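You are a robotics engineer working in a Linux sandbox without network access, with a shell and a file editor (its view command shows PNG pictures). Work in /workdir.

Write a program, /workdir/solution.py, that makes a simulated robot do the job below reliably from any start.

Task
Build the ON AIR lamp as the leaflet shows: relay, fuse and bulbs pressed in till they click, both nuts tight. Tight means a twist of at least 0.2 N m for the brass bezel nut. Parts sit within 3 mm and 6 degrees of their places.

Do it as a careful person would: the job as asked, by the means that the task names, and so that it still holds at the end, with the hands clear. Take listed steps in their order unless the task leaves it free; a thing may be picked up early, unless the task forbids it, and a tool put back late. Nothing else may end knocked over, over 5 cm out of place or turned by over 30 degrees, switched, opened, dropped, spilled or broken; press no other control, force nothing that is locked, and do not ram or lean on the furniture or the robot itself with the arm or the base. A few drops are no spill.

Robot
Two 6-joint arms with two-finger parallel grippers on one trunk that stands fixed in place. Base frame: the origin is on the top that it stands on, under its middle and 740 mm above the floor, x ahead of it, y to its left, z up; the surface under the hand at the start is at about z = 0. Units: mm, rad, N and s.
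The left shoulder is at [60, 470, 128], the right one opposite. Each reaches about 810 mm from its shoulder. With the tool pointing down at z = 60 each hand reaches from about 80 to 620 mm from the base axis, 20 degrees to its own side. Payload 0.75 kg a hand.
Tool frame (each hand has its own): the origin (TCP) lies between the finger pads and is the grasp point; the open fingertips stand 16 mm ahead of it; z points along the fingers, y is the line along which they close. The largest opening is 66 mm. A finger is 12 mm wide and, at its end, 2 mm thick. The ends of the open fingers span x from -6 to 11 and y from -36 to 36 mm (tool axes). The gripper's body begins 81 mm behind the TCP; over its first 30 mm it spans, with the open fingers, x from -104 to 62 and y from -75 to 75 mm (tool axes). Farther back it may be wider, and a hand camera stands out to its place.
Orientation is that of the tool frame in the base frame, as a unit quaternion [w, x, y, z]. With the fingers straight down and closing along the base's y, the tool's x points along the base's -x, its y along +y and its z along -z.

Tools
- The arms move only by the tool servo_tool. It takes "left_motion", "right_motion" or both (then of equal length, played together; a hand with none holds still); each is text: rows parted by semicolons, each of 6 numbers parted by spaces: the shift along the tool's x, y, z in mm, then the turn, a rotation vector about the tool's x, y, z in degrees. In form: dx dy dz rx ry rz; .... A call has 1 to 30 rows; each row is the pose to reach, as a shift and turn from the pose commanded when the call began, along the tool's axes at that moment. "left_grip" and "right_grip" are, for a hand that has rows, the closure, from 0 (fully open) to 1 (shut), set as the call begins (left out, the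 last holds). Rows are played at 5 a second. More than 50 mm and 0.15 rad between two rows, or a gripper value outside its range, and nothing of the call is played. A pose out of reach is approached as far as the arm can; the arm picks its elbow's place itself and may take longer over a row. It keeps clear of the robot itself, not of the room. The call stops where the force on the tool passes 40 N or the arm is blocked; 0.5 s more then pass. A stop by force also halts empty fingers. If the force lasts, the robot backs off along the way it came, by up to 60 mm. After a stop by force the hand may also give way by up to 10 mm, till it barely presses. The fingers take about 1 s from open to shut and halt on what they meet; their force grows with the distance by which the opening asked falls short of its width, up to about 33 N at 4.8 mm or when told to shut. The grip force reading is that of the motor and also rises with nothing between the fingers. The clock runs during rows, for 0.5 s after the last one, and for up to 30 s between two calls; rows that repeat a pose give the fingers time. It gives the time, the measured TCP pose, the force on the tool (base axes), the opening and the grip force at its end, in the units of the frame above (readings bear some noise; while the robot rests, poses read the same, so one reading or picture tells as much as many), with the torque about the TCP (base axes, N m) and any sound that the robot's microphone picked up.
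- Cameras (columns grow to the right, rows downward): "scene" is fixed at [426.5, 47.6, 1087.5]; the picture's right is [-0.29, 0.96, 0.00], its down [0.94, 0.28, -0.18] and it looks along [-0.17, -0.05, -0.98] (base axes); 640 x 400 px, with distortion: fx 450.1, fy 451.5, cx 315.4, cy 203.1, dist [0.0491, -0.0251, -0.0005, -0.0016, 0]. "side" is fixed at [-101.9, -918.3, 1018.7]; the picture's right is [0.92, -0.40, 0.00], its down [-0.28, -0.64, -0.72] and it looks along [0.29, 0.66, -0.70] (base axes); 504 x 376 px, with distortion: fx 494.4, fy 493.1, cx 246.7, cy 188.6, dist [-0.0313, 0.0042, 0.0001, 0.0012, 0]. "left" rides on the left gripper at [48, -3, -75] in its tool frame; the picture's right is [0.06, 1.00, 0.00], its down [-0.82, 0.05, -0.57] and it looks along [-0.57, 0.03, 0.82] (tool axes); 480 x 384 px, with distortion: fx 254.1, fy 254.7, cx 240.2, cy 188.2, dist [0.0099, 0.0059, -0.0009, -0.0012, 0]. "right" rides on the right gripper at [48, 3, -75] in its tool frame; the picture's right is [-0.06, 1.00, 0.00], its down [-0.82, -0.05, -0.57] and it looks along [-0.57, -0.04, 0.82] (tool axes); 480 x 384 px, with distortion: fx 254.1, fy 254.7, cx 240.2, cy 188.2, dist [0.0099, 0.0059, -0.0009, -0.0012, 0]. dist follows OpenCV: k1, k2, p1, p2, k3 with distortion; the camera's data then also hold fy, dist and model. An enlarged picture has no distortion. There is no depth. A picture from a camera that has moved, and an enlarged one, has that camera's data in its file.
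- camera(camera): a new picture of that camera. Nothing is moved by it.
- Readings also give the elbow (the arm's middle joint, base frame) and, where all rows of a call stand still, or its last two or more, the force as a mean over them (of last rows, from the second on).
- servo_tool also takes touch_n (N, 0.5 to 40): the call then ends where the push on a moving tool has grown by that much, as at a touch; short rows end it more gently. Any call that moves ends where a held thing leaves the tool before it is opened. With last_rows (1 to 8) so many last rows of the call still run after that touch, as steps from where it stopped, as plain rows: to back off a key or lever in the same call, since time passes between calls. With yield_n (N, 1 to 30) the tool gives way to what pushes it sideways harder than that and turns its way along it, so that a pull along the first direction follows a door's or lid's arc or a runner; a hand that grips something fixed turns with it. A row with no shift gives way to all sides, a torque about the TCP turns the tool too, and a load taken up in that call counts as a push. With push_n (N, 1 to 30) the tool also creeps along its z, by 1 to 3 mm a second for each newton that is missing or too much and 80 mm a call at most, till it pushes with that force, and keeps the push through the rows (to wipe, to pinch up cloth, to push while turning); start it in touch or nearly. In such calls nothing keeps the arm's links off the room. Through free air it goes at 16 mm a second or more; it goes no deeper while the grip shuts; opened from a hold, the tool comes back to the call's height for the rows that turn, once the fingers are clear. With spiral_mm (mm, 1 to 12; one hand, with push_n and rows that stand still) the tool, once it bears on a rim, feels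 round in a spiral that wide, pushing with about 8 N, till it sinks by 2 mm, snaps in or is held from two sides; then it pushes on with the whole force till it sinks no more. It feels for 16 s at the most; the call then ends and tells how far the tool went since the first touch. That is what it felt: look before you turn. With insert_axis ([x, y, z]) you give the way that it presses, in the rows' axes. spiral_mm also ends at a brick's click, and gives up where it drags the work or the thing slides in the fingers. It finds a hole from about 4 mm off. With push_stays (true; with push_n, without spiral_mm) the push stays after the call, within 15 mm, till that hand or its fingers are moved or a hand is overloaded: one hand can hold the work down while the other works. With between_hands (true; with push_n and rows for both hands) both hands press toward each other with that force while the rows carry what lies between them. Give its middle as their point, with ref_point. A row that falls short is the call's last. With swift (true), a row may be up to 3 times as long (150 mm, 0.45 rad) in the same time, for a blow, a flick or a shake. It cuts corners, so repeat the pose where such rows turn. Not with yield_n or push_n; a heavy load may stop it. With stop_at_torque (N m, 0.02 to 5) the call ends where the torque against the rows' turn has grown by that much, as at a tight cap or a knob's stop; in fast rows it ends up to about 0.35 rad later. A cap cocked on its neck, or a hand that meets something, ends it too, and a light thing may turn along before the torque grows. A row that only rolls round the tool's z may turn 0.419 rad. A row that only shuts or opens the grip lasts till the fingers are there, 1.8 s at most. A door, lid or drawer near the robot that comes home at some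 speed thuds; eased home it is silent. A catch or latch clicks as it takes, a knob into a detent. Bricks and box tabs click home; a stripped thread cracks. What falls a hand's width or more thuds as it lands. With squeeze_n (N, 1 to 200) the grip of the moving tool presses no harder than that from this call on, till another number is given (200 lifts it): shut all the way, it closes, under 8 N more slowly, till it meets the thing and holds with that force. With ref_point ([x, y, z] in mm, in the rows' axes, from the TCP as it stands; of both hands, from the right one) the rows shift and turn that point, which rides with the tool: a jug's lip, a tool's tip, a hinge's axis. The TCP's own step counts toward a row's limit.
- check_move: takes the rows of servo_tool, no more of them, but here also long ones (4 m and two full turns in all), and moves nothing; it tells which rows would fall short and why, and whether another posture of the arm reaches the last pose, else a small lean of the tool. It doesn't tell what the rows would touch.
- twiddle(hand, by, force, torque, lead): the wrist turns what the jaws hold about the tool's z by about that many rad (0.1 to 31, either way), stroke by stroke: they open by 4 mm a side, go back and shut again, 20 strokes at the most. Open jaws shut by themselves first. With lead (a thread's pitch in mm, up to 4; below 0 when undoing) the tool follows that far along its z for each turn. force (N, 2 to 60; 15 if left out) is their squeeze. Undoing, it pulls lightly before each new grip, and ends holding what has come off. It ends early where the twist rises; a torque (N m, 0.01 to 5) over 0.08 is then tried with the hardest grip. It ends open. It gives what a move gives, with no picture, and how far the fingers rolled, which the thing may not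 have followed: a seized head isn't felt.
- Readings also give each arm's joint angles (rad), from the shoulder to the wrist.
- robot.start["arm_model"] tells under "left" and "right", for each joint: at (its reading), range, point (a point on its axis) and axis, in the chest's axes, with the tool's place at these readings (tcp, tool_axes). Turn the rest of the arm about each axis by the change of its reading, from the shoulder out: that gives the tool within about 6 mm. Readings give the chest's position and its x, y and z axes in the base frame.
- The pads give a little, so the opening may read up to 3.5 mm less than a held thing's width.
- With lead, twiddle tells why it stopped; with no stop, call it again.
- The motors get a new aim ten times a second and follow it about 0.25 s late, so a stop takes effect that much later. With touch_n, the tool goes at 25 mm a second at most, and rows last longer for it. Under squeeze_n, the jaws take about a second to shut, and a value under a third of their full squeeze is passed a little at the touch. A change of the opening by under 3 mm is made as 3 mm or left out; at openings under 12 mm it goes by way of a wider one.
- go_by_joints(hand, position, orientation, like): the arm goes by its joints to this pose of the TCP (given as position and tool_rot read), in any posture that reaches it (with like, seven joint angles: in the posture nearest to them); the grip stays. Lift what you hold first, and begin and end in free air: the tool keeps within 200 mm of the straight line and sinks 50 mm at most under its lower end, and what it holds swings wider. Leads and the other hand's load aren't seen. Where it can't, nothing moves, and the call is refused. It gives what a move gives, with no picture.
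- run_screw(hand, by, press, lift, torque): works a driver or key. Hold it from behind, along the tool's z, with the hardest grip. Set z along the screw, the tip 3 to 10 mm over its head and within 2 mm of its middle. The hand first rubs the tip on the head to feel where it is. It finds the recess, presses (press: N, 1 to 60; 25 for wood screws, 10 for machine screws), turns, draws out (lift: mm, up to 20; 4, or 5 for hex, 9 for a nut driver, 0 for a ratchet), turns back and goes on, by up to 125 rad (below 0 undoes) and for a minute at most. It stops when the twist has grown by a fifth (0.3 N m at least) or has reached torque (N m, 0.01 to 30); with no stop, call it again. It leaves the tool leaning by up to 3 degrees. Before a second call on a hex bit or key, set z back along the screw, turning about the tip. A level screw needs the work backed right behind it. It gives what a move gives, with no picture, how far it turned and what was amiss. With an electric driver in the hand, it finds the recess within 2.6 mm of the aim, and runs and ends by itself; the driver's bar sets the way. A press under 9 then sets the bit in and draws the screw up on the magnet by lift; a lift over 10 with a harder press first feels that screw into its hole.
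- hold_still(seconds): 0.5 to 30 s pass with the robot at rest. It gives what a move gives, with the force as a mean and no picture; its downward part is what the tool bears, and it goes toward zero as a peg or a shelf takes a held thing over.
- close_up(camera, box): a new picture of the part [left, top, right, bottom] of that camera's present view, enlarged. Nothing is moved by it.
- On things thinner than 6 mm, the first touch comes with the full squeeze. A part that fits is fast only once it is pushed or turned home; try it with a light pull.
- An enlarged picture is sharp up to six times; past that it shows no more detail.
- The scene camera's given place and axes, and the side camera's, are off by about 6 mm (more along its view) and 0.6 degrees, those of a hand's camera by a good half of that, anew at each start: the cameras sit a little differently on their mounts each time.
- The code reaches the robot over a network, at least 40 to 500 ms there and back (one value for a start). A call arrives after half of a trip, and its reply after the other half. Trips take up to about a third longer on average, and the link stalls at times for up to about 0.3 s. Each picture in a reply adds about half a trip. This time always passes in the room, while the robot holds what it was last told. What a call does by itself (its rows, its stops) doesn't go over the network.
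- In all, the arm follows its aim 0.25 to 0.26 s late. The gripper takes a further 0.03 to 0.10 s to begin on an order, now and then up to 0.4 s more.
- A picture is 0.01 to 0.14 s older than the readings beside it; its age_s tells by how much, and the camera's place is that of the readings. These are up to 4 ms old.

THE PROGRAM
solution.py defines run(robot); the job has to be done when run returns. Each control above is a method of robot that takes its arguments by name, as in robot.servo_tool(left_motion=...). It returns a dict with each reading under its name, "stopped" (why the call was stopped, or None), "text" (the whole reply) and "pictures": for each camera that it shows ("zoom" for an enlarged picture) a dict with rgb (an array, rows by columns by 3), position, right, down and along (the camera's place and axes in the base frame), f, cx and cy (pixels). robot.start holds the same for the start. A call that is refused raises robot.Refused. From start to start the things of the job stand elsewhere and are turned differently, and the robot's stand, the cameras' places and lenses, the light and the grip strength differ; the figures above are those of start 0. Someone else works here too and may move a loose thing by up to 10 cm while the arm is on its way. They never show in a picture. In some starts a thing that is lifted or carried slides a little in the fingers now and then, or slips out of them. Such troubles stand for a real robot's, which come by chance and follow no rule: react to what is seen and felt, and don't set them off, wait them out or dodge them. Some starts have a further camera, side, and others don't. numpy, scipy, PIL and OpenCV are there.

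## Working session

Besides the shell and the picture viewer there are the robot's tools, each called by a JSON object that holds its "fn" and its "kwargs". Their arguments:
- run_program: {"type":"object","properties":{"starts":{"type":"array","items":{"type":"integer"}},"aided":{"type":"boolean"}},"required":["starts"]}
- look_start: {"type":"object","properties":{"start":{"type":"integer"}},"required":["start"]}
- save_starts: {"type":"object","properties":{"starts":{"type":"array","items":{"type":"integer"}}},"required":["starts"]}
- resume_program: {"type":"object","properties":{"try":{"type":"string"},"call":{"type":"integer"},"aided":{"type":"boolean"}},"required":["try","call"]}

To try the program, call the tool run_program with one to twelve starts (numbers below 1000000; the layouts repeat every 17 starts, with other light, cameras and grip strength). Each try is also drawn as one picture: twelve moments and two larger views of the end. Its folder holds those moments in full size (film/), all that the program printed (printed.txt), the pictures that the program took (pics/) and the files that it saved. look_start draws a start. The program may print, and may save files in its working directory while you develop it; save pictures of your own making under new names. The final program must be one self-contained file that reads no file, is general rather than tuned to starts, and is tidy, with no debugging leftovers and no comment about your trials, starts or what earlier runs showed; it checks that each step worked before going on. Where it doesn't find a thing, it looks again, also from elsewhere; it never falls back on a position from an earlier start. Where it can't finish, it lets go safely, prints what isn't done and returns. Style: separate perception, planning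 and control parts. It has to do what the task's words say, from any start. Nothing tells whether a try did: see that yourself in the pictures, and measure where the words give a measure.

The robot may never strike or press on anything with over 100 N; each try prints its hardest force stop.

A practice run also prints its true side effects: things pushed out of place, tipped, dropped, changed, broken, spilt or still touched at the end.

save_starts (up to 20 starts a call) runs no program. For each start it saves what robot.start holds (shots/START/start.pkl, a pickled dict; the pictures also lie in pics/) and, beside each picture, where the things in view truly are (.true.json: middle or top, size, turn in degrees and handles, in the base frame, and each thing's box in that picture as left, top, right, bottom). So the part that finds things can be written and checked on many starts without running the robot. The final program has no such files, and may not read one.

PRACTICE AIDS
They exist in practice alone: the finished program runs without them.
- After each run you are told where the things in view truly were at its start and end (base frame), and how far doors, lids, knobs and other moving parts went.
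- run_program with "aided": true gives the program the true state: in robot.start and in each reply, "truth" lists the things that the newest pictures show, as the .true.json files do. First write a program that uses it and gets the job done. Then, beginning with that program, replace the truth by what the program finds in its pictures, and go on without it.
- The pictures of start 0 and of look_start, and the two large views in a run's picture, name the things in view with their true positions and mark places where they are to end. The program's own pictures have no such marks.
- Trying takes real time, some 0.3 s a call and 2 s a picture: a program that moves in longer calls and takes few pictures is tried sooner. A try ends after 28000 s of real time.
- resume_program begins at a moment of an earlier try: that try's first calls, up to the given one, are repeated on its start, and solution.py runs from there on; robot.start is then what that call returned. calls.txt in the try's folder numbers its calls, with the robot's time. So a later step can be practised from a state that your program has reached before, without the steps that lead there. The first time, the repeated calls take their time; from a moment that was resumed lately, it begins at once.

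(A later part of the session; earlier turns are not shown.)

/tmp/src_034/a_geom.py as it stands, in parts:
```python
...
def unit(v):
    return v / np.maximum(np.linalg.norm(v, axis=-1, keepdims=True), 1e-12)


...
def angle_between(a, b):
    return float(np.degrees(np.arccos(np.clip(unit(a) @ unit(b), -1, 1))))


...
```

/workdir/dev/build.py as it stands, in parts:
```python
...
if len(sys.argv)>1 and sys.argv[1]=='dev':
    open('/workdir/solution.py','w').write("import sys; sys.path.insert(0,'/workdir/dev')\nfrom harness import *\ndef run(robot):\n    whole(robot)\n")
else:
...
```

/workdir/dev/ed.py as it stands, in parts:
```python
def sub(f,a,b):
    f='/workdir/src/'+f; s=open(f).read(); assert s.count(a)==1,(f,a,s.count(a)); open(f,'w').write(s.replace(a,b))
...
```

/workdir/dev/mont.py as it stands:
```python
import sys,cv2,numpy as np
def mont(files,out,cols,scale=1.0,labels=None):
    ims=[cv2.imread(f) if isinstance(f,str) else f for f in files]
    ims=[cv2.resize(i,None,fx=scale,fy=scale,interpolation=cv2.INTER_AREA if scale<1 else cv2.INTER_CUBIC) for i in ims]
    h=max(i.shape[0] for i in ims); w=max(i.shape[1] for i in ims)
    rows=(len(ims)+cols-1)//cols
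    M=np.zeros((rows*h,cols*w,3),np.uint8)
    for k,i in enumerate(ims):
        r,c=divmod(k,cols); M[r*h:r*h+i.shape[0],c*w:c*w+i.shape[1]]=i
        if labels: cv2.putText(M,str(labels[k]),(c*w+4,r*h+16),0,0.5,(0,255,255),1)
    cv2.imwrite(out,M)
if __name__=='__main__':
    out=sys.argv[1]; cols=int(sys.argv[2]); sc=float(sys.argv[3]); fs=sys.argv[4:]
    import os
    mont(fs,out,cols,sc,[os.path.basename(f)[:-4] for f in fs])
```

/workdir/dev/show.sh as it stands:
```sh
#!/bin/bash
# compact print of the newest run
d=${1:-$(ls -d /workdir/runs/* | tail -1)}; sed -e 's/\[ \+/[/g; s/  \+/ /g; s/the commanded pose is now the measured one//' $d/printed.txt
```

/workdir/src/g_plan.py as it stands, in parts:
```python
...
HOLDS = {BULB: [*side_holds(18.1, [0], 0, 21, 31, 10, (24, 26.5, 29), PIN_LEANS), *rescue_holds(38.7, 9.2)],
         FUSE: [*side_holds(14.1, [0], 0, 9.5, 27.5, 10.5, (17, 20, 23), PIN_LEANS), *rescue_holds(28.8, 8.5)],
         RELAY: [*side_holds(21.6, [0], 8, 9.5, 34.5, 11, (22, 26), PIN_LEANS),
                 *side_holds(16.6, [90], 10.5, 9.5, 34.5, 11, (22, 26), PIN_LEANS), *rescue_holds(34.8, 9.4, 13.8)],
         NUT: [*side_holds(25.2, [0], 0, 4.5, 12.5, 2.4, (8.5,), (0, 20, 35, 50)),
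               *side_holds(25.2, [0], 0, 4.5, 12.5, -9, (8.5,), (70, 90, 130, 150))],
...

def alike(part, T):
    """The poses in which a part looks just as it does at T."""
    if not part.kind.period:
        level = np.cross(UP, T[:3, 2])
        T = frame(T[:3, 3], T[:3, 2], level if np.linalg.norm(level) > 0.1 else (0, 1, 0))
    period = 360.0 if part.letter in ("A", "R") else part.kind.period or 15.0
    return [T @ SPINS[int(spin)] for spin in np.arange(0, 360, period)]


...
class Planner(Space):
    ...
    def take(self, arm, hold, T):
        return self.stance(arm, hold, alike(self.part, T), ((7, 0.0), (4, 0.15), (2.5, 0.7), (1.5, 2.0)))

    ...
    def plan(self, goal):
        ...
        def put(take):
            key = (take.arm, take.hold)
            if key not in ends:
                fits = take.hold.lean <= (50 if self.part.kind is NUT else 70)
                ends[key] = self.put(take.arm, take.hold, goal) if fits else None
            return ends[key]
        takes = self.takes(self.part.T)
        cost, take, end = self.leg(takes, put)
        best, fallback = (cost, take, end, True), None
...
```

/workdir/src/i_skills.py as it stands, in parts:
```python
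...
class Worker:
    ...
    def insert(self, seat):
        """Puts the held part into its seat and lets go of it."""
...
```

```bash
cd /workdir; bash dev/show.sh runs/034_start66 | grep -A24 "nut is not where" | cut -c1-220; bash dev/show.sh runs/034_start58 | grep -B16 -A16 "no free way" | cut -c1-200;  bash dev/show.sh runs/034_start60 | grep -B24 -A22 "cannot be put down" | cut -c1-200; ls runs/034_start66/fit098*; python dev/mont.py /tmp/m.png 3 1 runs/034_start66/fit098*.jpg
```

```text
Setback: the nut is not where it was seen.
ck 858 frame bezel 0.97 [-0.17 0.11 0.52 0.18 0.03 0.01]
 survey: 
 frame bezel 0.97 [-0.16 0.11 0.49 0.16 0.02 0. ]
 survey: 
SEAT nut [0. -158.] t=1645
 #99 examine nut score 0.88 moved [0.8 -0. 0.1] [3.1 -1.1 -2.3] cal 0.3/0.06(0.98,204)
 plan nut: right lean 50A w25.2 gap 7 G[-4.5 0. 19. ] cost 0.0+1.4+0.4 
 #100 hover nut score 0.83 moved [0.1 -0.1 -0.1] [-0.4 0.1 0.2] cal 0.2/0.10(0.96,308)
 grasp off [-0.16 0.37 0.31] closed 23.1 25.2
 #101 in hand nut score 0.95 moved [0.8 -0.1 0.2] [0. 0.1 0. ] cal 0.2/0.05(0.97,160)
 #102 in hand nut score 0.93 moved [0.2 0.1 -0. ] [0. 0. 0.] cal 0.1/0.07(1.00,75)
 seat [-0.05 0.08] 1.0 95
 lined up 0.48 3 sunk 5.61 [-0.45 0.31] [-4.3 -2.7 0.8]
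 #103 in hand nut score 0.96 moved [0. 0. -0.1] [0. -0.2 0. ] 
 inserted [0.06 0.06 5.78] 0.14 [4.3 1. 2.1]
 seat [0.26 0.01] 0.98 252
 #104 inspect nut score 0.93 moved [-0.1 0. 6.3] [0. -0.3 0. ] cal 0.6/0.03(1.00,176)
 height 6.3 
 #105 on stud nut score 0.90 moved [0.2 0.1 -0. ] [0. -0. 0.] 
 #106 on stud nut score 0.89 moved [-0. -0. -0.1] [0. -0. 0.] 
 centred 0.43 3 [-0.12 -0.44 0.69]
 stroke 164.51 0.04 0.06 23.1 [-0.31 -0.27 -0.96]
 #107 on stud nut score 0.88 moved [-0.4 -0.3 -0.1] [0. -0. 0.] 
 centred 0.31 0 [-0.11 0.06 0.44]
 frame base 0.99 [-0.16 -0.03 0.47 0.1 0.47 -0.01]
 frame grid 1.0 [-0.1 -0.04 0.11 0.19 0.39 -0.04]
 frame bezel 0.99 [0.2 -0.08 -0.19 -0.12 -0.59 0.01]
 survey: gr[110,,,0] be[203,,,0] A[,26,296] I[158,457] N[-113,-113] O[-108,-344] R[-113,,305] re[,79,229] fu[,208,-193] nu[,234,-363] nu[,229,-245] bu[,139,-328] bu[232,252] bu[161,223] bu[232,296] bu
 cal 13.0/2.69(0.90,643) cal 5.2/0.14(0.97,632) cal 4.1/0.25(0.98,727) cal 4.1/0.65(0.90,621) cal 0.4/0.13(0.90,218) cal 1.0/0.40(0.94,311) cal 0.5/0.28(0.99,176) cal 0.6/0.25(0.96,335) cal 9.9/2.02(0
 #1 examine relay score 0.95 moved [0. 0.1 0.2] [1. -1.8 -0.6] cal 0.5/0.09(0.94,272)
 plan relay: left lean 90A w21.6 gap 7 G[24. 0. 9.] cost 0.0+0.6+0.0 stopover [88. 300. 18.]
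 #2 hover relay score 0.94 moved [-0. -0. 0.] [0.3 -0.5 0. ] cal 0.2/0.10(0.90,265)
 grasp off [-0.28 -0.31 0.23] closed 20.9 21.6
 #3 in hand relay score 0.88 moved [-0.8 -0.1 -0.1] [0. -0.4 -0. ] cal 0.2/0.03(0.98,93)
 #4 in hand relay score 0.92 moved [-0.1 0. -0.3] [-0. -0.8 -0.1] cal 0.4/0.09(0.96,123)
 #5 examine relay score 0.95 moved [-0.4 -0.4 -0.5] [0. 0.5 -0. ] cal 0.5/0.10(0.94,364)
 plan relay: left lean 45A w21.6 gap 7 G[-16.4 0. 30.4] cost 0.6+0.7+0.6 
 #6 hover relay score 0.93 moved [-0. 0. 0.3] [0. 0.4 -0.2] cal 0.3/0.07(0.99,158)
 grasp off [-0.18 -0.01 -0.55] closed 20.9 21.6
 #7 in hand relay score 0.69 moved [-1.8 0.1 0.3] [-0. -4.2 0.2] cal 0.3/0.07(0.99,148)
Setback: there is no free way for the arm.
ck 123 frame base 0.99 [-0.2 -0.03 0.37 0.09 0.52 -0.02]
 frame grid 1.0 [-0.04 -0.03 -0.21 -0.04 0.01 0.01]
 frame bezel 0.99 [-0.05 -0.03 -0.23 0.01 -0.09 0. ]
 survey: gr[110,,,0] be[203,,,0] A[,26,296] I[158,457] N[-113,-113] O[-108,-344] R[-113,,305] fu[,208,-193] nu[,234,-363] nu[,229,-245] re[109,300] bu[229,251] bu[,139,-331] bu[229,296] bu[,,98,-247] 
SEAT relay [12. 24.] t=269
 #8 examine relay score 0.90 moved [0. 0.1 0.3] [-1.9 -1.3 0.3] cal 0.2/0.06(0.97,207)
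 plan relay: left lean 45B w21.6 gap 7 G[20.4 0. 30.4] cost 0.5+0.7+0.5 
 #9 hover relay score 0.92 moved [-0.1 -0.2 0. ] [0.5 0.6 0. ] cal 0.3/0.07(0.97,311)
 grasp off [0.23 -0.23 -0.35] closed 20.9 21.6
 #10 in hand relay score 0.99 moved [-0. -0. -0.4] [-0.1 0.2 -0.1] cal 0.3/0.04(0.95,112)
 #11 in hand relay score 0.87 moved [-0.2 0.1 -0.2] [0.1 -0. -0. ] cal 0.4/0.09(0.99,175)
 seat [-0.07 -0.04] 1.0 294
 lined up 0.32 1 sunk 1.27 [0.21 -0.1 ] [-0.1 5.2 3.4]
 push 7 [0.04 -0.07 7.14] [-0.2 0.6 6.8]
 push 12 [0.26 -0.21 5.52] [1.3 0.1 11.8]
 push 12 [0.22 -0.14 5.28] [-0.2 0.7 13.8]
 frame bezel 0.96 [0.71 -0.55 -1.84 -0.21 -0.02 -0.07]
 survey: gr[110,,,0] be[204,,-1] R[,13,329] I[188,446] A[-50,235] N[,-96,-150] re[103,265] fu[,143,-205] nu[,142,-319] nu[,227,-225] bu[,,76,-246] bu[,,63,-318] bu[239,295] bu[119,430] bu[133,360]
 cal 5.3/5.63(0.90,635) cal 3.8/0.65(0.91,618) cal 2.9/0.31(0.93,733) cal 3.0/0.61(0.90,612) cal 1.1/0.29(0.93,227) cal 1.1/0.41(0.92,300) cal 0.7/0.29(0.99,173) cal 0.5/0.21(0.94,333) cal 5.4/6.86(0.
 #1 examine relay score 0.80 moved [0.1 0.1 -0. ] [-0.2 -0. 0.3] cal 0.4/0.05(0.95,183)
 plan relay: left lean 65B w21.6 gap 7 G[-21.6 0. 26. ] cost 0.4+0.9+0.2 stopover [88. 300. 18.]
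 #2 hover relay score 0.86 moved [0. -0.2 0.2] [0.6 -0.3 0.3] cal 0.5/0.21(0.86,175)
 grasp off [0.65 0.04 0.09] closed 21.0 21.6
 #3 in hand relay score 0.71 moved [-1.2 0.1 -0.4] [0.2 0.3 -0.5] cal 0.3/0.12(0.90,86)
 #4 in hand relay score 0.82 moved [0. -0.1 0. ] [0. -0.1 -0. ] cal 0.3/0.12(0.98,129)
 #5 examine relay score 0.68 moved [0.1 0.2 -0.6] [2.4 0.7 -0.3] cal 0.2/0.08(0.93,202)
 plan relay: left lean 45A w21.6 gap 7 G[-13.6 0. 29.1] cost 0.7+0.7+0.5 
 #6 hover relay score 0.93 moved [-0.1 0. 0.2] [-1.4 0.2 0.2] cal 0.4/0.10(0.94,159)
 grasp off [-0.18 -0.14 -0.01] closed 21.0 21.6
 #7 in hand relay score 0.70 moved [0. 0.1 -4. ] [-0.1 -2.2 0.1] cal 0.4/0.12(0.97,176)
 #8 in hand relay score 0.61 moved [-0.5 -0.1 0.2] [0. -4.1 0.1] cal 0.3/0.21(0.98,103)
 seat [0.13 -0.1 ] 0.93 127
 lined up 0.37 2 sunk -1.82 [0.26 -0.36] [-1.5 6.9 8. ]
 push 7 [0.14 -0.48 10.82] [0.6 -1.1 9.1]
 push 12 [0.01 -0.4 10.83] [0. -4.5 13.3]
 [299 servo_tool] the left tool went since the first touch: [0.1, 0.8, 0.0] 
 resume True [0.06 -0.11 0.03]
 #9 in hand relay score 0.89 moved [0.1 0. -0.1] [0.1 0.2 -0.1] 
 #10 in hand relay score 0.88 moved [0. 0. -0.2] [0.1 -0.3 -0.1] 
 inserted [-0.41 0.12 11.28] 0.99 [-0.9 -1.1 -0.5]
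Setback: the relay cannot be put down as it is held.
ck 143 frame base 0.97 [-0.15 0.31 1.15 0.13 -0.24 0.03]
 frame grid 1.0 [0.14 -0.07 -0.16 -0.02 -0. -0.01]
 frame bezel 0.98 [0.15 0.03 -0.08 -0.04 -0.13 -0.04]
 survey: gr[110,,,0] be[204,,-1] R[,13,329] I[188,446] A[-50,235] N[,-96,-150] fu[,143,-205] nu[,142,-319] nu[,227,-225] bu[239,295] bu[119,430] re[111,299] bu[,,61,-321] bu[,,73,-246] bu[130,362]
SEAT relay [12. 24.] t=334
 #11 examine relay score 0.76 moved [-0.1 -0.1 0.3] [0.7 -0.7 -0.5] cal 0.4/0.04(0.95,223)
 plan relay: left lean 45B w21.6 gap 7 G[20.4 0. 28.9] cost 0.5+0.7+0.4 
 #12 hover relay score 0.88 moved [-0. -0.1 0.1] [0.3 0.6 0.3] cal 0.3/0.14(0.95,292)
 grasp off [-0.38 -0.22 -0.35] closed 20.6 21.6
 #13 in hand relay score 0.99 moved [-0.3 -0.1 0. ] [0. 0.5 -0.1] cal 0.2/0.14(0.92,107)
 #14 in hand relay score 0.60 moved [-0.3 0.2 2.1] [0.3 -3.3 -0.3] cal 0.1/0.08(0.92,186)
 seat [0. -0.08] 0.91 292
 lined up 0.31 4 sunk 1.4 [0.1 0.11] [-2.4 6.7 5. ]
 push 7 [-0.03 0.27 5.79] [-0.5 -1.8 8.9]
 push 12 [0.21 0.27 4.96] [-1.7 -2. 15.9]
 push 18 [-0.04 -0.01 4.23] [-0.8 0.1 20.3]
 [403 servo_tool] heard: snap 
 push 24 [-0.06 0.24 0.25] [-0.1 -3.4 22.8]
 inserted [-0.06 0.24 0.25] 0.69 [-0.1 -3.4 22.8]
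 seat [-0.08 0.18] 0.91 349
 #15 inspect relay score 0.82 moved [0.1 -0.1 0.7] [0.2 0.2 -0.1] cal 0.8/0.30(0.93,256)
 height 0.7 
runs/034_start66/fit098.pkl
runs/034_start66/fit098a.jpg
runs/034_start66/fit098b.jpg
```

View /tmp/m.png

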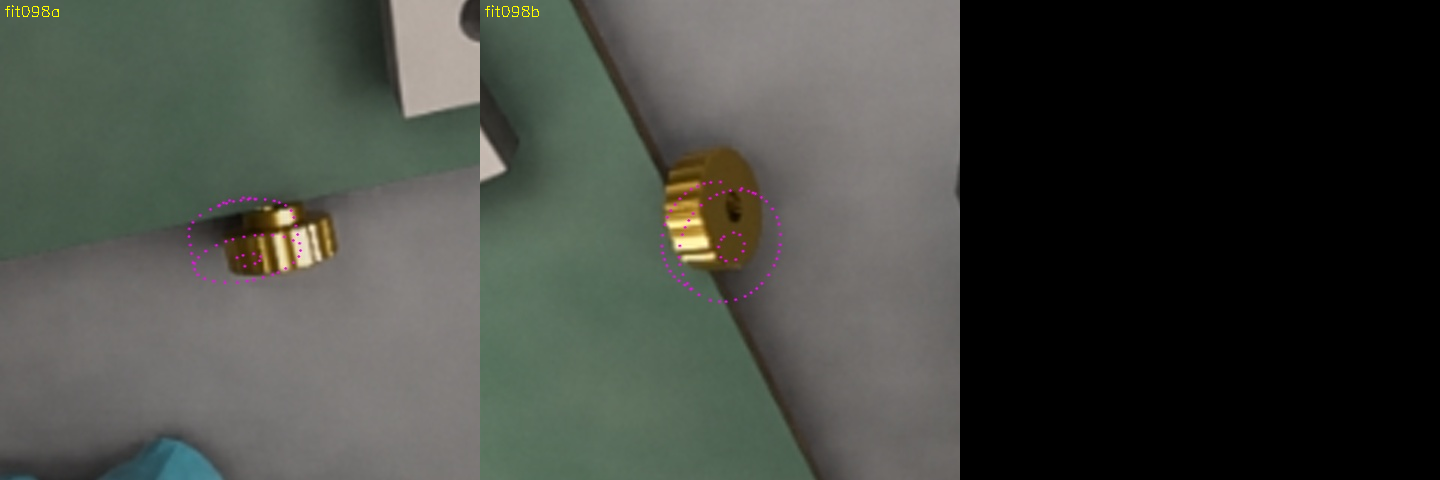

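```bash
cd /workdir; cp /tmp/src_034/g_plan.py src/g_plan.py; cat > /tmp/e3.py <<'E'
import sys; sys.path.insert(0,'/workdir/dev')
from ed import *
sub('g_plan.py','''def alike(part, T):
''','''def seen_end_on(kind, hold):
    """Whether the hand's camera looks so nearly along a held part that a swing in the fingers would hardly show."""
    return kind in PINS and angle_between(hold.G[2, :3], unit(np.array([46, 0, -83]))) < (12 if kind is BULB else 20)


def alike(part, T):
''')
sub('g_plan.py','''if fits else None
''','''if fits else None
                if ends[key] and seen_end_on(self.part.kind, take.hold):
                    ends[key].cost += 1.0
''')
E
python /tmp/e3.py; python dev/build.py dev; cat > /tmp/t11.py <<'E'
import sys; sys.path.insert(0,'/workdir/dev')
from harness import *
for k in (BULB,FUSE,RELAY):
    print(k.name,sorted({(d[0].lean,bool(seen_end_on(k,d[0]))) for d in HOLDS[k] if d}))
E
python /tmp/t11.py; grep -n "def angle_between" -A4 src/a_geom.py; cat solution.py
```

```text
bulb [(0, False), (20, False), (20, True), (35, False), (35, True), (45, False), (55, False), (65, False), (90, False), (115, False), (140, False), (180, False)]
fuse [(0, False), (20, False), (20, True), (35, False), (35, True), (45, False), (45, True), (55, False), (65, False), (90, False), (115, False), (140, False), (180, False)]
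relay [(0, False), (20, False), (20, True), (35, False), (35, True), (45, False), (45, True), (55, False), (65, False), (90, False), (115, False), (140, False), (180, False)]
72:def angle_between(a, b):
73-    return float(np.degrees(np.arccos(np.clip(unit(a) @ unit(b), -1, 1))))
74-
75-
76-def heading(v):
import sys; sys.path.insert(0,'/workdir/dev')
from harness import *
def run(robot):
    whole(robot)
```

{"fn": "run_program", "kwargs": {"starts": [54,70,1079,1061,1073,1016,1084,1029,1058,1026,1041,57], "aided": true}}

```text
start 54: the program ran to its end; ended at 2084 s after 929 calls; force stops 0; side effects: none; picture: runs/040_start54/film.png
truly, at the start (base frame, mm): white reflector grid middle [370.0, 35.0, 32.0], turned -90.0 degrees; red letter lens middle [172.0, -74.0, 17.0], turned 174.0 degrees; red letter lens middle [175.0, -313.0, 18.0], turned -178.0 degrees; red letter lens middle [292.0, 301.0, 21.0], turned 107.0 degrees; red letter lens middle [423.0, 493.0, 11.0], turned 113.0 degrees; red letter lens middle [193.0, 373.0, 21.0], turned -112.0 degrees; black lamp bezel middle [463.0, 35.0, 22.0], turned -90.0 degrees; blue tally relay middle [348.0, 401.0, 19.0], turned 179.0 degrees; orange fuse carrier middle [358.0, -237.0, 17.0], turned -102.0 degrees; push-in bulb middle [425.0, 431.0, 19.0], turned -53.0 degrees; push-in bulb middle [490.0, 354.0, 19.0], turned 43.0 degrees; push-in bulb middle [383.0, 335.0, 19.0], turned 121.0 degrees; push-in bulb middle [495.0, -336.0, 19.0], turned -25.0 degrees; push-in bulb middle [420.0, -193.0, 19.0], turned 168.0 degrees; brass bezel nut middle [402.0, -360.0, 17.0], turned 30.0 degrees; brass bezel nut middle [398.0, -239.0, 17.0], turned -155.0 degrees
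truly, at the end (base frame, mm): white reflector grid middle [255.0, 35.0, 48.0], turned -90.0 degrees; red letter lens middle [255.0, 155.0, 71.0], turned 90.0 degrees; red letter lens middle [255.0, 107.0, 71.0], turned 90.0 degrees; red letter lens middle [254.0, 11.0, 71.0], turned -90.0 degrees; red letter lens middle [254.0, -37.0, 71.0], turned 90.0 degrees; red letter lens middle [255.0, -85.0, 71.0], turned -90.0 degrees; black lamp bezel middle [255.0, 34.0, 73.0], turned -90.0 degrees; blue tally relay middle [267.0, 59.0, 35.0], turned 90.0 degrees; orange fuse carrier middle [241.0, 59.0, 32.0], turned 154.0 degrees; push-in bulb middle [255.0, 155.0, 37.0], turned -179.0 degrees; push-in bulb middle [255.0, 107.0, 37.0], turned -165.0 degrees; push-in bulb middle [255.0, 11.0, 37.0], turned -161.0 degrees; push-in bulb middle [255.0, -85.0, 37.0], turned 163.0 degrees; push-in bulb middle [255.0, -37.0, 37.0], turned -165.0 degrees; brass bezel nut middle [255.0, -123.0, 83.0], turned -34.0 degrees; brass bezel nut middle [255.0, 193.0, 83.0], turned -94.0 degrees

start 70: the program ran to its end; ended at 1850 s after 998 calls; force stops 0; side effects: none; picture: runs/040_start70/film.png
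truly, at the start (base frame, mm): white reflector grid middle [370.0, -65.0, 32.0], turned -90.0 degrees; red letter lens middle [269.0, -392.0, 21.0], turned -108.0 degrees; red letter lens middle [153.0, -226.0, 11.0], turned 171.0 degrees; red letter lens middle [172.0, 202.0, 17.0], turned -177.0 degrees; red letter lens middle [425.0, 352.0, 17.0], turned 66.0 degrees; red letter lens middle [288.0, 238.0, 21.0], turned 121.0 degrees; black lamp bezel middle [463.0, -65.0, 22.0], turned -90.0 degrees; blue tally relay middle [474.0, 215.0, 19.0], turned 177.0 degrees; orange fuse carrier middle [384.0, -290.0, 17.0], turned -148.0 degrees; push-in bulb middle [359.0, 241.0, 19.0], turned -92.0 degrees; push-in bulb middle [301.0, 161.0, 19.0], turned 17.0 degrees; push-in bulb middle [306.0, 364.0, 9.0], turned 145.0 degrees; push-in bulb middle [460.0, -291.0, 19.0], turned -57.0 degrees; push-in bulb middle [488.0, -462.0, 19.0], turned -148.0 degrees; brass bezel nut middle [404.0, -374.0, 17.0], turned -95.0 degrees; brass bezel nut middle [317.0, -297.0, 17.0], turned 134.0 degrees
truly, at the end (base frame, mm): white reflector grid middle [256.0, -65.0, 48.0], turned -91.0 degrees; red letter lens middle [259.0, 54.0, 71.0], turned -91.0 degrees; red letter lens middle [258.0, 6.0, 71.0], turned -91.0 degrees; red letter lens middle [255.0, -90.0, 71.0], turned -91.0 degrees; red letter lens middle [255.0, -138.0, 71.0], turned -91.0 degrees; red letter lens middle [253.0, -186.0, 71.0], turned -91.0 degrees; black lamp bezel middle [256.0, -67.0, 73.0], turned -91.0 degrees; blue tally relay middle [268.0, -42.0, 35.0], turned 88.0 degrees; orange fuse carrier middle [242.0, -42.0, 32.0], turned -163.0 degrees; push-in bulb middle [257.0, 6.0, 37.0],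 turned 133.0 degrees; push-in bulb middle [255.0, -90.0, 37.0], turned 90.0 degrees; push-in bulb middle [258.0, 54.0, 37.0], turned -62.0 degrees; push-in bulb middle [254.0, -138.0, 37.0], turned 161.0 degrees; push-in bulb middle [253.0, -186.0, 37.0], turned 146.0 degrees; brass bezel nut middle [252.0, -224.0, 83.0], turned -75.0 degrees; brass bezel nut middle [259.0, 92.0, 83.0], turned 11.0 degrees

start 1079: the program ran to its end; ended at 1394 s after 713 calls; force stops 0; side effects: none; picture: runs/040_start1079/film.png
truly, at the start (base frame, mm): white reflector grid middle [362.0, 44.0, 32.0], turned -90.0 degrees; red letter lens middle [169.0, -288.0, 17.0], turned -23.0 degrees; red letter lens middle [283.0, -371.0, 19.0], turned 160.0 degrees; red letter lens middle [221.0, 305.0, 21.0], turned 2.0 degrees; red letter lens middle [306.0, 288.0, 21.0], turned 17.0 degrees; red letter lens middle [245.0, 375.0, 21.0], turned -90.0 degrees; black lamp bezel middle [463.0, 35.0, 22.0], turned -90.0 degrees; blue tally relay middle [511.0, 395.0, 17.0], turned 74.0 degrees; orange fuse carrier middle [461.0, -196.0, 17.0], turned -121.0 degrees; push-in bulb middle [346.0, 460.0, 8.0], turned 61.0 degrees; push-in bulb middle [375.0, 402.0, 19.0], turned -116.0 degrees; push-in bulb middle [448.0, 472.0, 9.0], turned 113.0 degrees; push-in bulb middle [451.0, -251.0, 30.0], turned 101.0 degrees; push-in bulb middle [340.0, -153.0, 19.0], turned 173.0 degrees; brass bezel nut middle [389.0, -177.0, 17.0], turned -18.0 degrees; brass bezel nut middle [404.0, -239.0, 17.0], turned -9.0 degrees
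truly, at the end (base frame, mm): white reflector grid middle [362.0, 44.0, 32.0], turned -90.0 degrees; red letter lens middle [168.0, -288.0, 17.0], turned -23.0 degrees; red letter lens middle [283.0, -372.0, 19.0], turned 161.0 degrees; red letter lens middle [221.0, 305.0, 21.0], turned 2.0 degrees; red letter lens middle [306.0, 288.0, 21.0], turned 17.0 degrees; red letter lens middle [245.0, 375.0, 21.0], turned -90.0 degrees; black lamp bezel middle [463.0, 35.0, 22.0], turned -90.0 degrees; blue tally relay middle [272.0, 59.0, 35.0], turned 91.0 degrees; orange fuse carrier middle [246.0, 58.0, 33.0], turned -124.0 degrees; push-in bulb middle [260.0, 107.0, 37.0], turned 14.0 degrees; push-in bulb middle [260.0, 11.0, 37.0], turned 136.0 degrees; push-in bulb middle [448.0, 472.0, 9.0], turned 113.0 degrees; push-in bulb middle [260.0, 155.0, 37.0], turned 87.0 degrees; push-in bulb middle [260.0, -37.0, 37.0], turned -150.0 degrees; brass bezel nut middle [389.0, -177.0, 17.0], turned -18.0 degrees; brass bezel nut middle [404.0, -239.0, 17.0], turned -9.0 degrees

start 1061: the program ran to its end; ended at 1925 s after 1028 calls; force stops 0; side effects: none; picture: runs/040_start1061/film.png
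truly, at the start (base frame, mm): white reflector grid middle [370.0, 35.0, 32.0], turned -90.0 degrees; red letter lens middle [152.0, -309.0, 11.0], turned 7.0 degrees; red letter lens middle [147.0, -78.0, 11.0], turned 53.0 degrees; red letter lens middle [286.0, 331.0, 21.0], turned 123.0 degrees; red letter lens middle [417.0, 492.0, 11.0], turned -71.0 degrees; red letter lens middle [147.0, 340.0, 11.0], turned 81.0 degrees; black lamp bezel middle [463.0, 35.0, 22.0], turned -90.0 degrees; blue tally relay middle [336.0, 262.0, 19.0], turned 123.0 degrees; orange fuse carrier middle [473.0, -159.0, 17.0], turned -18.0 degrees; push-in bulb middle [493.0, 279.0, 19.0], turned -81.0 degrees; push-in bulb middle [491.0, 323.0, 19.0], turned -96.0 degrees; push-in bulb middle [416.0, 253.0, 19.0], turned -137.0 degrees; push-in bulb middle [361.0, -220.0, 19.0], turned -90.0 degrees; push-in bulb middle [392.0, -291.0, 19.0], turned 163.0 degrees; brass bezel nut middle [489.0, -210.0, 17.0], turned 42.0 degrees; brass bezel nut middle [494.0, -328.0, 17.0], turned -156.0 degrees
truly, at the end (base frame, mm): white reflector grid middle [255.0, 34.0, 48.0], turned -90.0 degrees; red letter lens middle [254.0, 154.0, 71.0], turned -90.0 degrees; red letter lens middle [254.0, 106.0, 71.0], turned 90.0 degrees; red letter lens middle [254.0, 10.0, 71.0], turned -90.0 degrees; red letter lens middle [254.0, -37.0, 71.0], turned -90.0 degrees; red letter lens middle [254.0, -86.0, 71.0], turned -90.0 degrees; black lamp bezel middle [254.0, 34.0, 73.0], turned -90.0 degrees; blue tally relay middle [267.0, 58.0, 35.0], turned 90.0 degrees; push-in bulb middle [255.0, 106.0, 37.0], turned 150.0 degrees; push-in bulb middle [255.0, 154.0, 37.0], turned 178.0 degrees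; push-in bulb middle [255.0, 10.0, 37.0], turned -167.0 degrees; push-in bulb middle [255.0, -38.0, 37.0], turned -151.0 degrees; push-in bulb middle [255.0, -86.0, 37.0], turned -178.0 degrees; brass bezel nut middle [255.0, 192.0, 83.0], turned -25.0 degrees; brass bezel nut middle [255.0, -124.0, 83.0], turned 148.0 degrees; teal t-shirt middle [319.0, -534.0, 36.0], its own corners (two of the hem, then the upper outer ends) [[395.0, -537.0, 1.0], [312.0, -563.0, 2.0], [291.0, -445.0, 10.0], [374.0, -600.0, 1.0]], the middle of its top edge [236.0, -476.0, 2.0], 17% lying open

start 1073: the program ran to its end; ended at 1755 s after 989 calls; force stops 0; side effects: none; picture: runs/040_start1073/film.png
truly, at the start (base frame, mm): white reflector grid middle [370.0, -65.0, 32.0], turned -90.0 degrees; red letter lens middle [269.0, -392.0, 21.0], turned -108.0 degrees; red letter lens middle [153.0, -226.0, 11.0], turned 171.0 degrees; red letter lens middle [172.0, 202.0, 17.0], turned -177.0 degrees; red letter lens middle [425.0, 352.0, 17.0], turned 66.0 degrees; red letter lens middle [288.0, 238.0, 21.0], turned 121.0 degrees; black lamp bezel middle [463.0, -65.0, 22.0], turned -90.0 degrees; blue tally relay middle [474.0, 215.0, 19.0], turned 177.0 degrees; orange fuse carrier middle [384.0, -290.0, 17.0], turned -148.0 degrees; push-in bulb middle [359.0, 241.0, 19.0], turned -92.0 degrees; push-in bulb middle [301.0, 161.0, 19.0], turned 17.0 degrees; push-in bulb middle [306.0, 364.0, 9.0], turned 145.0 degrees; push-in bulb middle [460.0, -291.0, 19.0], turned -57.0 degrees; push-in bulb middle [488.0, -462.0, 19.0], turned -148.0 degrees; brass bezel nut middle [404.0, -374.0, 17.0], turned -95.0 degrees; brass bezel nut middle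 [317.0, -297.0, 17.0], turned 134.0 degrees
truly, at the end (base frame, mm): white reflector grid middle [254.0, -65.0, 48.0], turned -90.0 degrees; red letter lens middle [255.0, 55.0, 71.0], turned 90.0 degrees; red letter lens middle [255.0, 7.0, 71.0], turned -90.0 degrees; red letter lens middle [254.0, -89.0, 71.0], turned -90.0 degrees; red letter lens middle [254.0, -138.0, 71.0], turned -90.0 degrees; red letter lens middle [253.0, -186.0, 71.0], turned -90.0 degrees; black lamp bezel middle [253.0, -66.0, 73.0], turned -90.0 degrees; blue tally relay middle [265.0, -42.0, 35.0], turned 89.0 degrees; orange fuse carrier middle [239.0, -42.0, 32.0], turned -163.0 degrees; push-in bulb middle [253.0, 6.0, 37.0], turned 134.0 degrees; push-in bulb middle [253.0, -90.0, 37.0], turned 90.0 degrees; push-in bulb middle [253.0, -138.0, 37.0], turned 163.0 degrees; push-in bulb middle [252.0, -186.0, 37.0], turned 149.0 degrees; brass bezel nut middle [252.0, -224.0, 83.0], turned -49.0 degrees; brass bezel nut middle [254.0, 92.0, 83.0], turned 10.0 degrees; teal t-shirt middle [319.0, -634.0, 36.0], its own corners (two of the hem, then the upper outer ends) [[395.0, -637.0, 1.0], [312.0, -663.0, 2.0], [292.0, -545.0, 10.0], [374.0, -700.0, 1.0]], the middle of its top edge [236.0, -576.0, 2.0], 17% lying open

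start 1016: the program ran to its end; ended at 1923 s after 1101 calls; force stops 0; side effects: none; picture: runs/040_start1016/film.png
truly, at the start (base frame, mm): white reflector grid middle [370.0, 35.0, 32.0], turned -90.0 degrees; red letter lens middle [253.0, -223.0, 21.0], turned 67.0 degrees; red letter lens middle [229.0, -376.0, 18.0], turned 165.0 degrees; red letter lens middle [264.0, 278.0, 21.0], turned -45.0 degrees; red letter lens middle [345.0, 431.0, 21.0], turned 170.0 degrees; red letter lens middle [145.0, 224.0, 11.0], turned 76.0 degrees; black lamp bezel middle [463.0, 35.0, 22.0], turned -90.0 degrees; blue tally relay middle [427.0, 473.0, 9.0], turned 110.0 degrees; orange fuse carrier middle [336.0, -311.0, 17.0], turned 62.0 degrees; push-in bulb middle [334.0, 363.0, 19.0], turned 59.0 degrees; push-in bulb middle [380.0, 239.0, 19.0], turned 153.0 degrees; push-in bulb middle [484.0, 262.0, 19.0], turned 65.0 degrees; push-in bulb middle [317.0, -179.0, 19.0], turned 176.0 degrees; push-in bulb middle [351.0, -407.0, 8.0], turned 96.0 degrees; brass bezel nut middle [388.0, -199.0, 17.0], turned -150.0 degrees; brass bezel nut middle [296.0, -358.0, 17.0], turned 21.0 degrees
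truly, at the end (base frame, mm): white reflector grid middle [259.0, 36.0, 48.0], turned -90.0 degrees; red letter lens middle [258.0, 156.0, 71.0], turned 90.0 degrees; red letter lens middle [259.0, 108.0, 71.0], turned -90.0 degrees; red letter lens middle [259.0, 12.0, 71.0], turned -90.0 degrees; red letter lens middle [260.0, -36.0, 71.0], turned -90.0 degrees; red letter lens middle [259.0, -84.0, 71.0], turned -90.0 degrees; black lamp bezel middle [259.0, 35.0, 73.0], turned -89.0 degrees; blue tally relay middle [271.0, 59.0, 35.0], turned 89.0 degrees; orange fuse carrier middle [244.0, 59.0, 32.0], turned -119.0 degrees; push-in bulb middle [258.0, 155.0, 37.0], turned -166.0 degrees; push-in bulb middle [259.0, 11.0, 37.0], turned 166.0 degrees; push-in bulb middle [258.0, 107.0, 37.0], turned -132.0 degrees; push-in bulb middle [259.0, -37.0, 37.0], turned -134.0 degrees; push-in bulb middle [259.0, -85.0, 37.0], turned -43.0 degrees; brass bezel nut middle [258.0, 193.0, 83.0], turned -24.0 degrees; brass bezel nut middle [259.0, -123.0, 83.0], turned 85.0 degrees

start 1084: the program ran to its end; ended at 1803 s after 1016 calls; force stops 0; side effects: none; picture: runs/040_start1084/film.png
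truly, at the start (base frame, mm): white reflector grid middle [370.0, 35.0, 32.0], turned -90.0 degrees; red letter lens middle [253.0, -223.0, 21.0], turned 67.0 degrees; red letter lens middle [229.0, -376.0, 18.0], turned 165.0 degrees; red letter lens middle [264.0, 278.0, 21.0], turned -45.0 degrees; red letter lens middle [345.0, 431.0, 21.0], turned 170.0 degrees; red letter lens middle [145.0, 224.0, 11.0], turned 76.0 degrees; black lamp bezel middle [463.0, 35.0, 22.0], turned -90.0 degrees; blue tally relay middle [427.0, 473.0, 9.0], turned 110.0 degrees; orange fuse carrier middle [336.0, -311.0, 17.0], turned 62.0 degrees; push-in bulb middle [334.0, 363.0, 19.0], turned 59.0 degrees; push-in bulb middle [380.0, 239.0, 19.0], turned 153.0 degrees; push-in bulb middle [484.0, 262.0, 19.0], turned 65.0 degrees; push-in bulb middle [317.0, -179.0, 19.0], turned 176.0 degrees; push-in bulb middle [351.0, -407.0, 8.0], turned 96.0 degrees; brass bezel nut middle [388.0, -199.0, 17.0], turned -150.0 degrees; brass bezel nut middle [296.0, -358.0, 17.0], turned 21.0 degrees
truly, at the end (base frame, mm): white reflector grid middle [256.0, 35.0, 48.0], turned -89.0 degrees; red letter lens middle [254.0, 155.0, 71.0], turned 91.0 degrees; red letter lens middle [255.0, 107.0, 71.0], turned 90.0 degrees; red letter lens middle [256.0, 11.0, 71.0], turned -89.0 degrees; red letter lens middle [256.0, -36.0, 71.0], turned -90.0 degrees; red letter lens middle [257.0, -85.0, 71.0], turned -89.0 degrees; black lamp bezel middle [256.0, 35.0, 73.0], turned -89.0 degrees; blue tally relay middle [268.0, 59.0, 35.0], turned 90.0 degrees; orange fuse carrier middle [242.0, 59.0, 32.0], turned -123.0 degrees; push-in bulb middle [256.0, 155.0, 37.0], turned -178.0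 degrees; push-in bulb middle [257.0, -37.0, 37.0], turned -131.0 degrees; push-in bulb middle [258.0, -85.0, 37.0], turned -46.0 degrees; brass bezel nut middle [255.0, 193.0, 83.0], turned -177.0 degrees; brass bezel nut middle [258.0, -123.0, 83.0], turned -7.0 degrees; teal t-shirt middle [319.0, -534.0, 36.0], its own corners (two of the hem, then the upper outer ends) [[395.0, -537.0, 1.0], [312.0, -563.0, 2.0], [291.0, -445.0, 10.0], [374.0, -600.0, 1.0]], the middle of its top edge [236.0, -476.0, 2.0], 17% lying open

start 1029: the program ran to its end; ended at 2029 s after 1062 calls; force stops 0; side effects: none; picture: runs/040_start1029/film.png
truly, at the start (base frame, mm): white reflector grid middle [370.0, 35.0, 32.0], turned -90.0 degrees; red letter lens middle [229.0, -375.0, 18.0], turned -167.0 degrees; red letter lens middle [165.0, -115.0, 16.0], turned -170.0 degrees; red letter lens middle [210.0, 270.0, 21.0], turned 23.0 degrees; red letter lens middle [448.0, 481.0, 11.0], turned -133.0 degrees; red letter lens middle [273.0, 364.0, 21.0], turned -69.0 degrees; black lamp bezel middle [463.0, 35.0, 22.0], turned -90.0 degrees; blue tally relay middle [367.0, 300.0, 19.0], turned -99.0 degrees; orange fuse carrier middle [406.0, -171.0, 17.0], turned -39.0 degrees; push-in bulb middle [388.0, 388.0, 19.0], turned -126.0 degrees; push-in bulb middle [492.0, 334.0, 19.0], turned 152.0 degrees; push-in bulb middle [373.0, 459.0, 9.0], turned -133.0 degrees; push-in bulb middle [337.0, -203.0, 19.0], turned 84.0 degrees; push-in bulb middle [329.0, -288.0, 19.0], turned -42.0 degrees; brass bezel nut middle [487.0, -190.0, 17.0], turned -131.0 degrees; brass bezel nut middle [402.0, -284.0, 17.0], turned 145.0 degrees
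truly, at the end (base frame, mm): white reflector grid middle [254.0, 33.0, 48.0], turned -91.0 degrees; red letter lens middle [258.0, 154.0, 71.0], turned 88.0 degrees; red letter lens middle [256.0, 105.0, 71.0], turned 88.0 degrees; red letter lens middle [254.0, 9.0, 71.0], turned -91.0 degrees; red letter lens middle [253.0, -38.0, 71.0], turned 88.0 degrees; red letter lens middle [251.0, -87.0, 71.0], turned -91.0 degrees; black lamp bezel middle [254.0, 34.0, 73.0], turned -91.0 degrees; blue tally relay middle [267.0, 57.0, 35.0], turned 89.0 degrees; orange fuse carrier middle [241.0, 58.0, 32.0], turned 152.0 degrees; push-in bulb middle [256.0, 105.0, 37.0], turned 146.0 degrees; push-in bulb middle [253.0, 9.0, 37.0], turned -136.0 degrees; push-in bulb middle [257.0, 153.0, 37.0], turned 178.0 degrees; push-in bulb middle [252.0, -39.0, 37.0], turned -137.0 degrees; push-in bulb middle [251.0, -86.0, 37.0], turned 103.0 degrees; brass bezel nut middle [258.0, 191.0, 83.0], turned -30.0 degrees; brass bezel nut middle [250.0, -124.0, 83.0], turned 102.0 degrees

start 1058: the program ran to its end; ended at 1977 s after 1109 calls; force stops 0; side effects: none; picture: runs/040_start1058/film.png
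truly, at the start (base frame, mm): white reflector grid middle [370.0, 35.0, 32.0], turned -90.0 degrees; red letter lens middle [170.0, -351.0, 17.0], turned 115.0 degrees; red letter lens middle [285.0, -207.0, 21.0], turned -153.0 degrees; red letter lens middle [265.0, 297.0, 21.0], turned 158.0 degrees; red letter lens middle [330.0, 477.0, 11.0], turned 65.0 degrees; red letter lens middle [165.0, 224.0, 16.0], turned 170.0 degrees; black lamp bezel middle [463.0, 35.0, 22.0], turned -90.0 degrees; blue tally relay middle [424.0, 263.0, 19.0], turned -129.0 degrees; orange fuse carrier middle [428.0, -194.0, 17.0], turned 167.0 degrees; push-in bulb middle [363.0, 370.0, 19.0], turned 19.0 degrees; push-in bulb middle [502.0, 443.0, 14.0], turned 77.0 degrees; push-in bulb middle [402.0, 314.0, 19.0], turned -63.0 degrees; push-in bulb middle [495.0, -249.0, 19.0], turned -169.0 degrees; push-in bulb middle [416.0, -300.0, 19.0], turned -120.0 degrees; brass bezel nut middle [382.0, -341.0, 17.0], turned -72.0 degrees; brass bezel nut middle [493.0, -297.0, 17.0], turned -37.0 degrees
truly, at the end (base frame, mm): white reflector grid middle [245.0, 37.0, 48.0], turned -88.0 degrees; red letter lens middle [241.0, 156.0, 71.0], turned -88.0 degrees; red letter lens middle [243.0, 109.0, 71.0], turned 92.0 degrees; red letter lens middle [247.0, 13.0, 71.0], turned -88.0 degrees; red letter lens middle [248.0, -35.0, 71.0], turned -88.0 degrees; red letter lens middle [250.0, -84.0, 71.0], turned -88.0 degrees; black lamp bezel middle [245.0, 36.0, 73.0], turned -88.0 degrees; blue tally relay middle [256.0, 60.0, 35.0], turned 92.0 degrees; orange fuse carrier middle [230.0, 59.0, 32.0], turned -151.0 degrees; push-in bulb middle [242.0, 108.0, 37.0], turned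 -164.0 degrees; push-in bulb middle [240.0, 156.0, 37.0], turned -180.0 degrees; push-in bulb middle [246.0, 12.0, 37.0], turned 133.0 degrees; push-in bulb middle [248.0, -36.0, 37.0], turned 175.0 degrees; push-in bulb middle [250.0, -84.0, 37.0], turned -150.0 degrees; brass bezel nut middle [251.0, -122.0, 83.0], turned -171.0 degrees; brass bezel nut middle [238.0, 194.0, 83.0], turned -123.0 degrees

start 1026: the program ran to its end; ended at 1792 s after 966 calls; force stops 0; side effects: none; picture: runs/040_start1026/film.png
truly, at the start (base frame, mm): white reflector grid middle [370.0, 35.0, 32.0], turned -90.0 degrees; red letter lens middle [269.0, -357.0, 21.0], turned -87.0 degrees; red letter lens middle [220.0, -221.0, 21.0], turned -76.0 degrees; red letter lens middle [153.0, 253.0, 11.0], turned 12.0 degrees; red letter lens middle [391.0, 405.0, 21.0], turned -120.0 degrees; red letter lens middle [200.0, 403.0, 21.0], turned 74.0 degrees; black lamp bezel middle [463.0, 35.0, 22.0], turned -90.0 degrees; blue tally relay middle [372.0, 304.0, 19.0], turned 83.0 degrees; orange fuse carrier middle [433.0, -172.0, 17.0], turned -117.0 degrees; push-in bulb middle [460.0, 467.0, 9.0], turned -73.0 degrees; push-in bulb middle [305.0, 276.0, 19.0], turned -142.0 degrees; push-in bulb middle [434.0, 266.0, 18.0], turned -146.0 degrees; push-in bulb middle [485.0, -167.0, 19.0], turned -110.0 degrees; push-in bulb middle [324.0, -298.0, 19.0], turned -101.0 degrees; brass bezel nut middle [514.0, -293.0, 9.0], turned 107.0 degrees; brass bezel nut middle [390.0, -354.0, 17.0], turned 159.0 degrees
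truly, at the end (base frame, mm): white reflector grid middle [257.0, 36.0, 48.0], turned -89.0 degrees; red letter lens middle [255.0, 156.0, 71.0], turned 91.0 degrees; red letter lens middle [256.0, 107.0, 71.0], turned -89.0 degrees; red letter lens middle [257.0, 12.0, 71.0], turned -89.0 degrees; red letter lens middle [258.0, -36.0, 71.0], turned 91.0 degrees; red letter lens middle [258.0, -84.0, 71.0], turned -89.0 degrees; black lamp bezel middle [256.0, 35.0, 73.0], turned -89.0 degrees; blue tally relay middle [268.0, 59.0, 35.0], turned 90.0 degrees; orange fuse carrier middle [242.0, 59.0, 32.0], turned -124.0 degrees; push-in bulb middle [255.0, 107.0, 37.0], turned -180.0 degrees; push-in bulb middle [257.0, -37.0, 37.0], turned -169.0 degrees; push-in bulb middle [258.0, -85.0, 37.0], turned 166.0 degrees; brass bezel nut middle [254.0, 193.0, 83.0], turned 155.0 degrees; brass bezel nut middle [258.0, -123.0, 83.0], turned 64.0 degrees; teal t-shirt middle [319.0, -534.0, 36.0], its own corners (two of the hem, then the upper outer ends) [[395.0, -537.0, 1.0], [312.0, -563.0, 2.0], [292.0, -445.0, 10.0], [374.0, -600.0, 1.0]], the middle of its top edge [236.0, -476.0, 2.0], 17% lying open

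start 1041: the program ran to its end; ended at 2066 s after 1121 calls; force stops 0; side effects: none; picture: runs/040_start1041/film.png
truly, at the start (base frame, mm): white reflector grid middle [370.0, 35.0, 32.0], turned -90.0 degrees; red letter lens middle [170.0, -351.0, 17.0], turned 115.0 degrees; red letter lens middle [285.0, -207.0, 21.0], turned -153.0 degrees; red letter lens middle [265.0, 297.0, 21.0], turned 158.0 degrees; red letter lens middle [330.0, 477.0, 11.0], turned 65.0 degrees; red letter lens middle [165.0, 224.0, 16.0], turned 170.0 degrees; black lamp bezel middle [463.0, 35.0, 22.0], turned -90.0 degrees; blue tally relay middle [424.0, 263.0, 19.0], turned -129.0 degrees; orange fuse carrier middle [428.0, -194.0, 17.0], turned 167.0 degrees; push-in bulb middle [363.0, 370.0, 19.0], turned 19.0 degrees; push-in bulb middle [502.0, 443.0, 14.0], turned 77.0 degrees; push-in bulb middle [402.0, 314.0, 19.0], turned -63.0 degrees; push-in bulb middle [495.0, -249.0, 19.0], turned -169.0 degrees; push-in bulb middle [416.0, -300.0, 19.0], turned -120.0 degrees; brass bezel nut middle [382.0, -341.0, 17.0], turned -72.0 degrees; brass bezel nut middle [493.0, -297.0, 17.0], turned -37.0 degrees
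truly, at the end (base frame, mm): white reflector grid middle [251.0, 35.0, 48.0], turned -88.0 degrees; red letter lens middle [247.0, 155.0, 71.0], turned -88.0 degrees; red letter lens middle [249.0, 107.0, 71.0], turned 92.0 degrees; red letter lens middle [253.0, 11.0, 71.0], turned -88.0 degrees; red letter lens middle [254.0, -37.0, 71.0], turned -88.0 degrees; red letter lens middle [255.0, -85.0, 71.0], turned -88.0 degrees; black lamp bezel middle [252.0, 35.0, 73.0], turned -88.0 degrees; blue tally relay middle [263.0, 60.0, 35.0], turned 92.0 degrees; orange fuse carrier middle [237.0, 59.0, 32.0], turned -143.0 degrees; push-in bulb middle [249.0, 107.0, 37.0], turned -162.0 degrees; push-in bulb middle [252.0, 11.0, 37.0], turned 136.0 degrees; push-in bulb middle [254.0, -36.0, 37.0], turned 178.0 degrees; push-in bulb middle [256.0, -84.0, 37.0], turned 178.0 degrees; brass bezel nut middle [257.0, -122.0, 83.0], turned -59.0 degrees; brass bezel nut middle [246.0, 193.0, 83.0], turned -164.0 degrees; teal t-shirt middle [319.0, -534.0, 36.0], its own corners (two of the hem, then the upper outer ends) [[395.0, -537.0, 1.0], [312.0, -563.0, 2.0], [291.0, -445.0, 10.0], [374.0, -600.0, 1.0]], the middle of its top edge [236.0, -476.0, 2.0], 17% lying open

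start 57: the program ran to its end; ended at 1933 s after 1113 calls; force stops 0; side effects: none; picture: runs/040_start57/film.png
truly, at the start (base frame, mm): white reflector grid middle [370.0, 35.0, 32.0], turned -90.0 degrees; red letter lens middle [269.0, -357.0, 21.0], turned -87.0 degrees; red letter lens middle [220.0, -221.0, 21.0], turned -76.0 degrees; red letter lens middle [153.0, 253.0, 11.0], turned 12.0 degrees; red letter lens middle [391.0, 405.0, 21.0], turned -120.0 degrees; red letter lens middle [200.0, 403.0, 21.0], turned 74.0 degrees; black lamp bezel middle [463.0, 35.0, 22.0], turned -90.0 degrees; blue tally relay middle [372.0, 304.0, 19.0], turned 83.0 degrees; orange fuse carrier middle [433.0, -172.0, 17.0], turned -117.0 degrees; push-in bulb middle [460.0, 467.0, 9.0], turned -73.0 degrees; push-in bulb middle [305.0, 276.0, 19.0], turned -142.0 degrees; push-in bulb middle [434.0, 266.0, 18.0], turned -146.0 degrees; push-in bulb middle [485.0, -167.0, 19.0], turned -110.0 degrees; push-in bulb middle [324.0, -298.0, 19.0], turned -101.0 degrees; brass bezel nut middle [514.0, -293.0, 9.0], turned 107.0 degrees; brass bezel nut middle [390.0, -354.0, 17.0], turned 159.0 degrees
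truly, at the end (base frame, mm): white reflector grid middle [256.0, 32.0, 48.0], turned -90.0 degrees; red letter lens middle [255.0, 152.0, 71.0], turned -90.0 degrees; red letter lens middle [256.0, 104.0, 71.0], turned -89.0 degrees; red letter lens middle [256.0, 8.0, 71.0], turned -90.0 degrees; red letter lens middle [256.0, -40.0, 71.0], turned 90.0 degrees; red letter lens middle [256.0, -87.0, 71.0], turned -90.0 degrees; black lamp bezel middle [255.0, 32.0, 73.0], turned -90.0 degrees; blue tally relay middle [267.0, 56.0, 35.0], turned 90.0 degrees; push-in bulb middle [255.0, 152.0, 37.0], turned -120.0 degrees; push-in bulb middle [255.0, 104.0, 37.0], turned -164.0 degrees; push-in bulb middle [256.0, 8.0, 37.0], turned 155.0 degrees; push-in bulb middle [256.0, -40.0, 37.0], turned -180.0 degrees; push-in bulb middle [256.0, -88.0, 37.0], turned 150.0 degrees; brass bezel nut middle [255.0, 190.0, 83.0], turned 98.0 degrees; brass bezel nut middle [256.0, -126.0, 83.0], turned 87.0 degrees; teal t-shirt middle [319.0, -534.0, 36.0], its own corners (two of the hem, then the upper outer ends) [[395.0, -537.0, 1.0], [312.0, -563.0, 2.0], [292.0, -445.0, 10.0], [374.0, -600.0, 1.0]], the middle of its top edge [236.0, -476.0, 2.0], 17% lying open
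```

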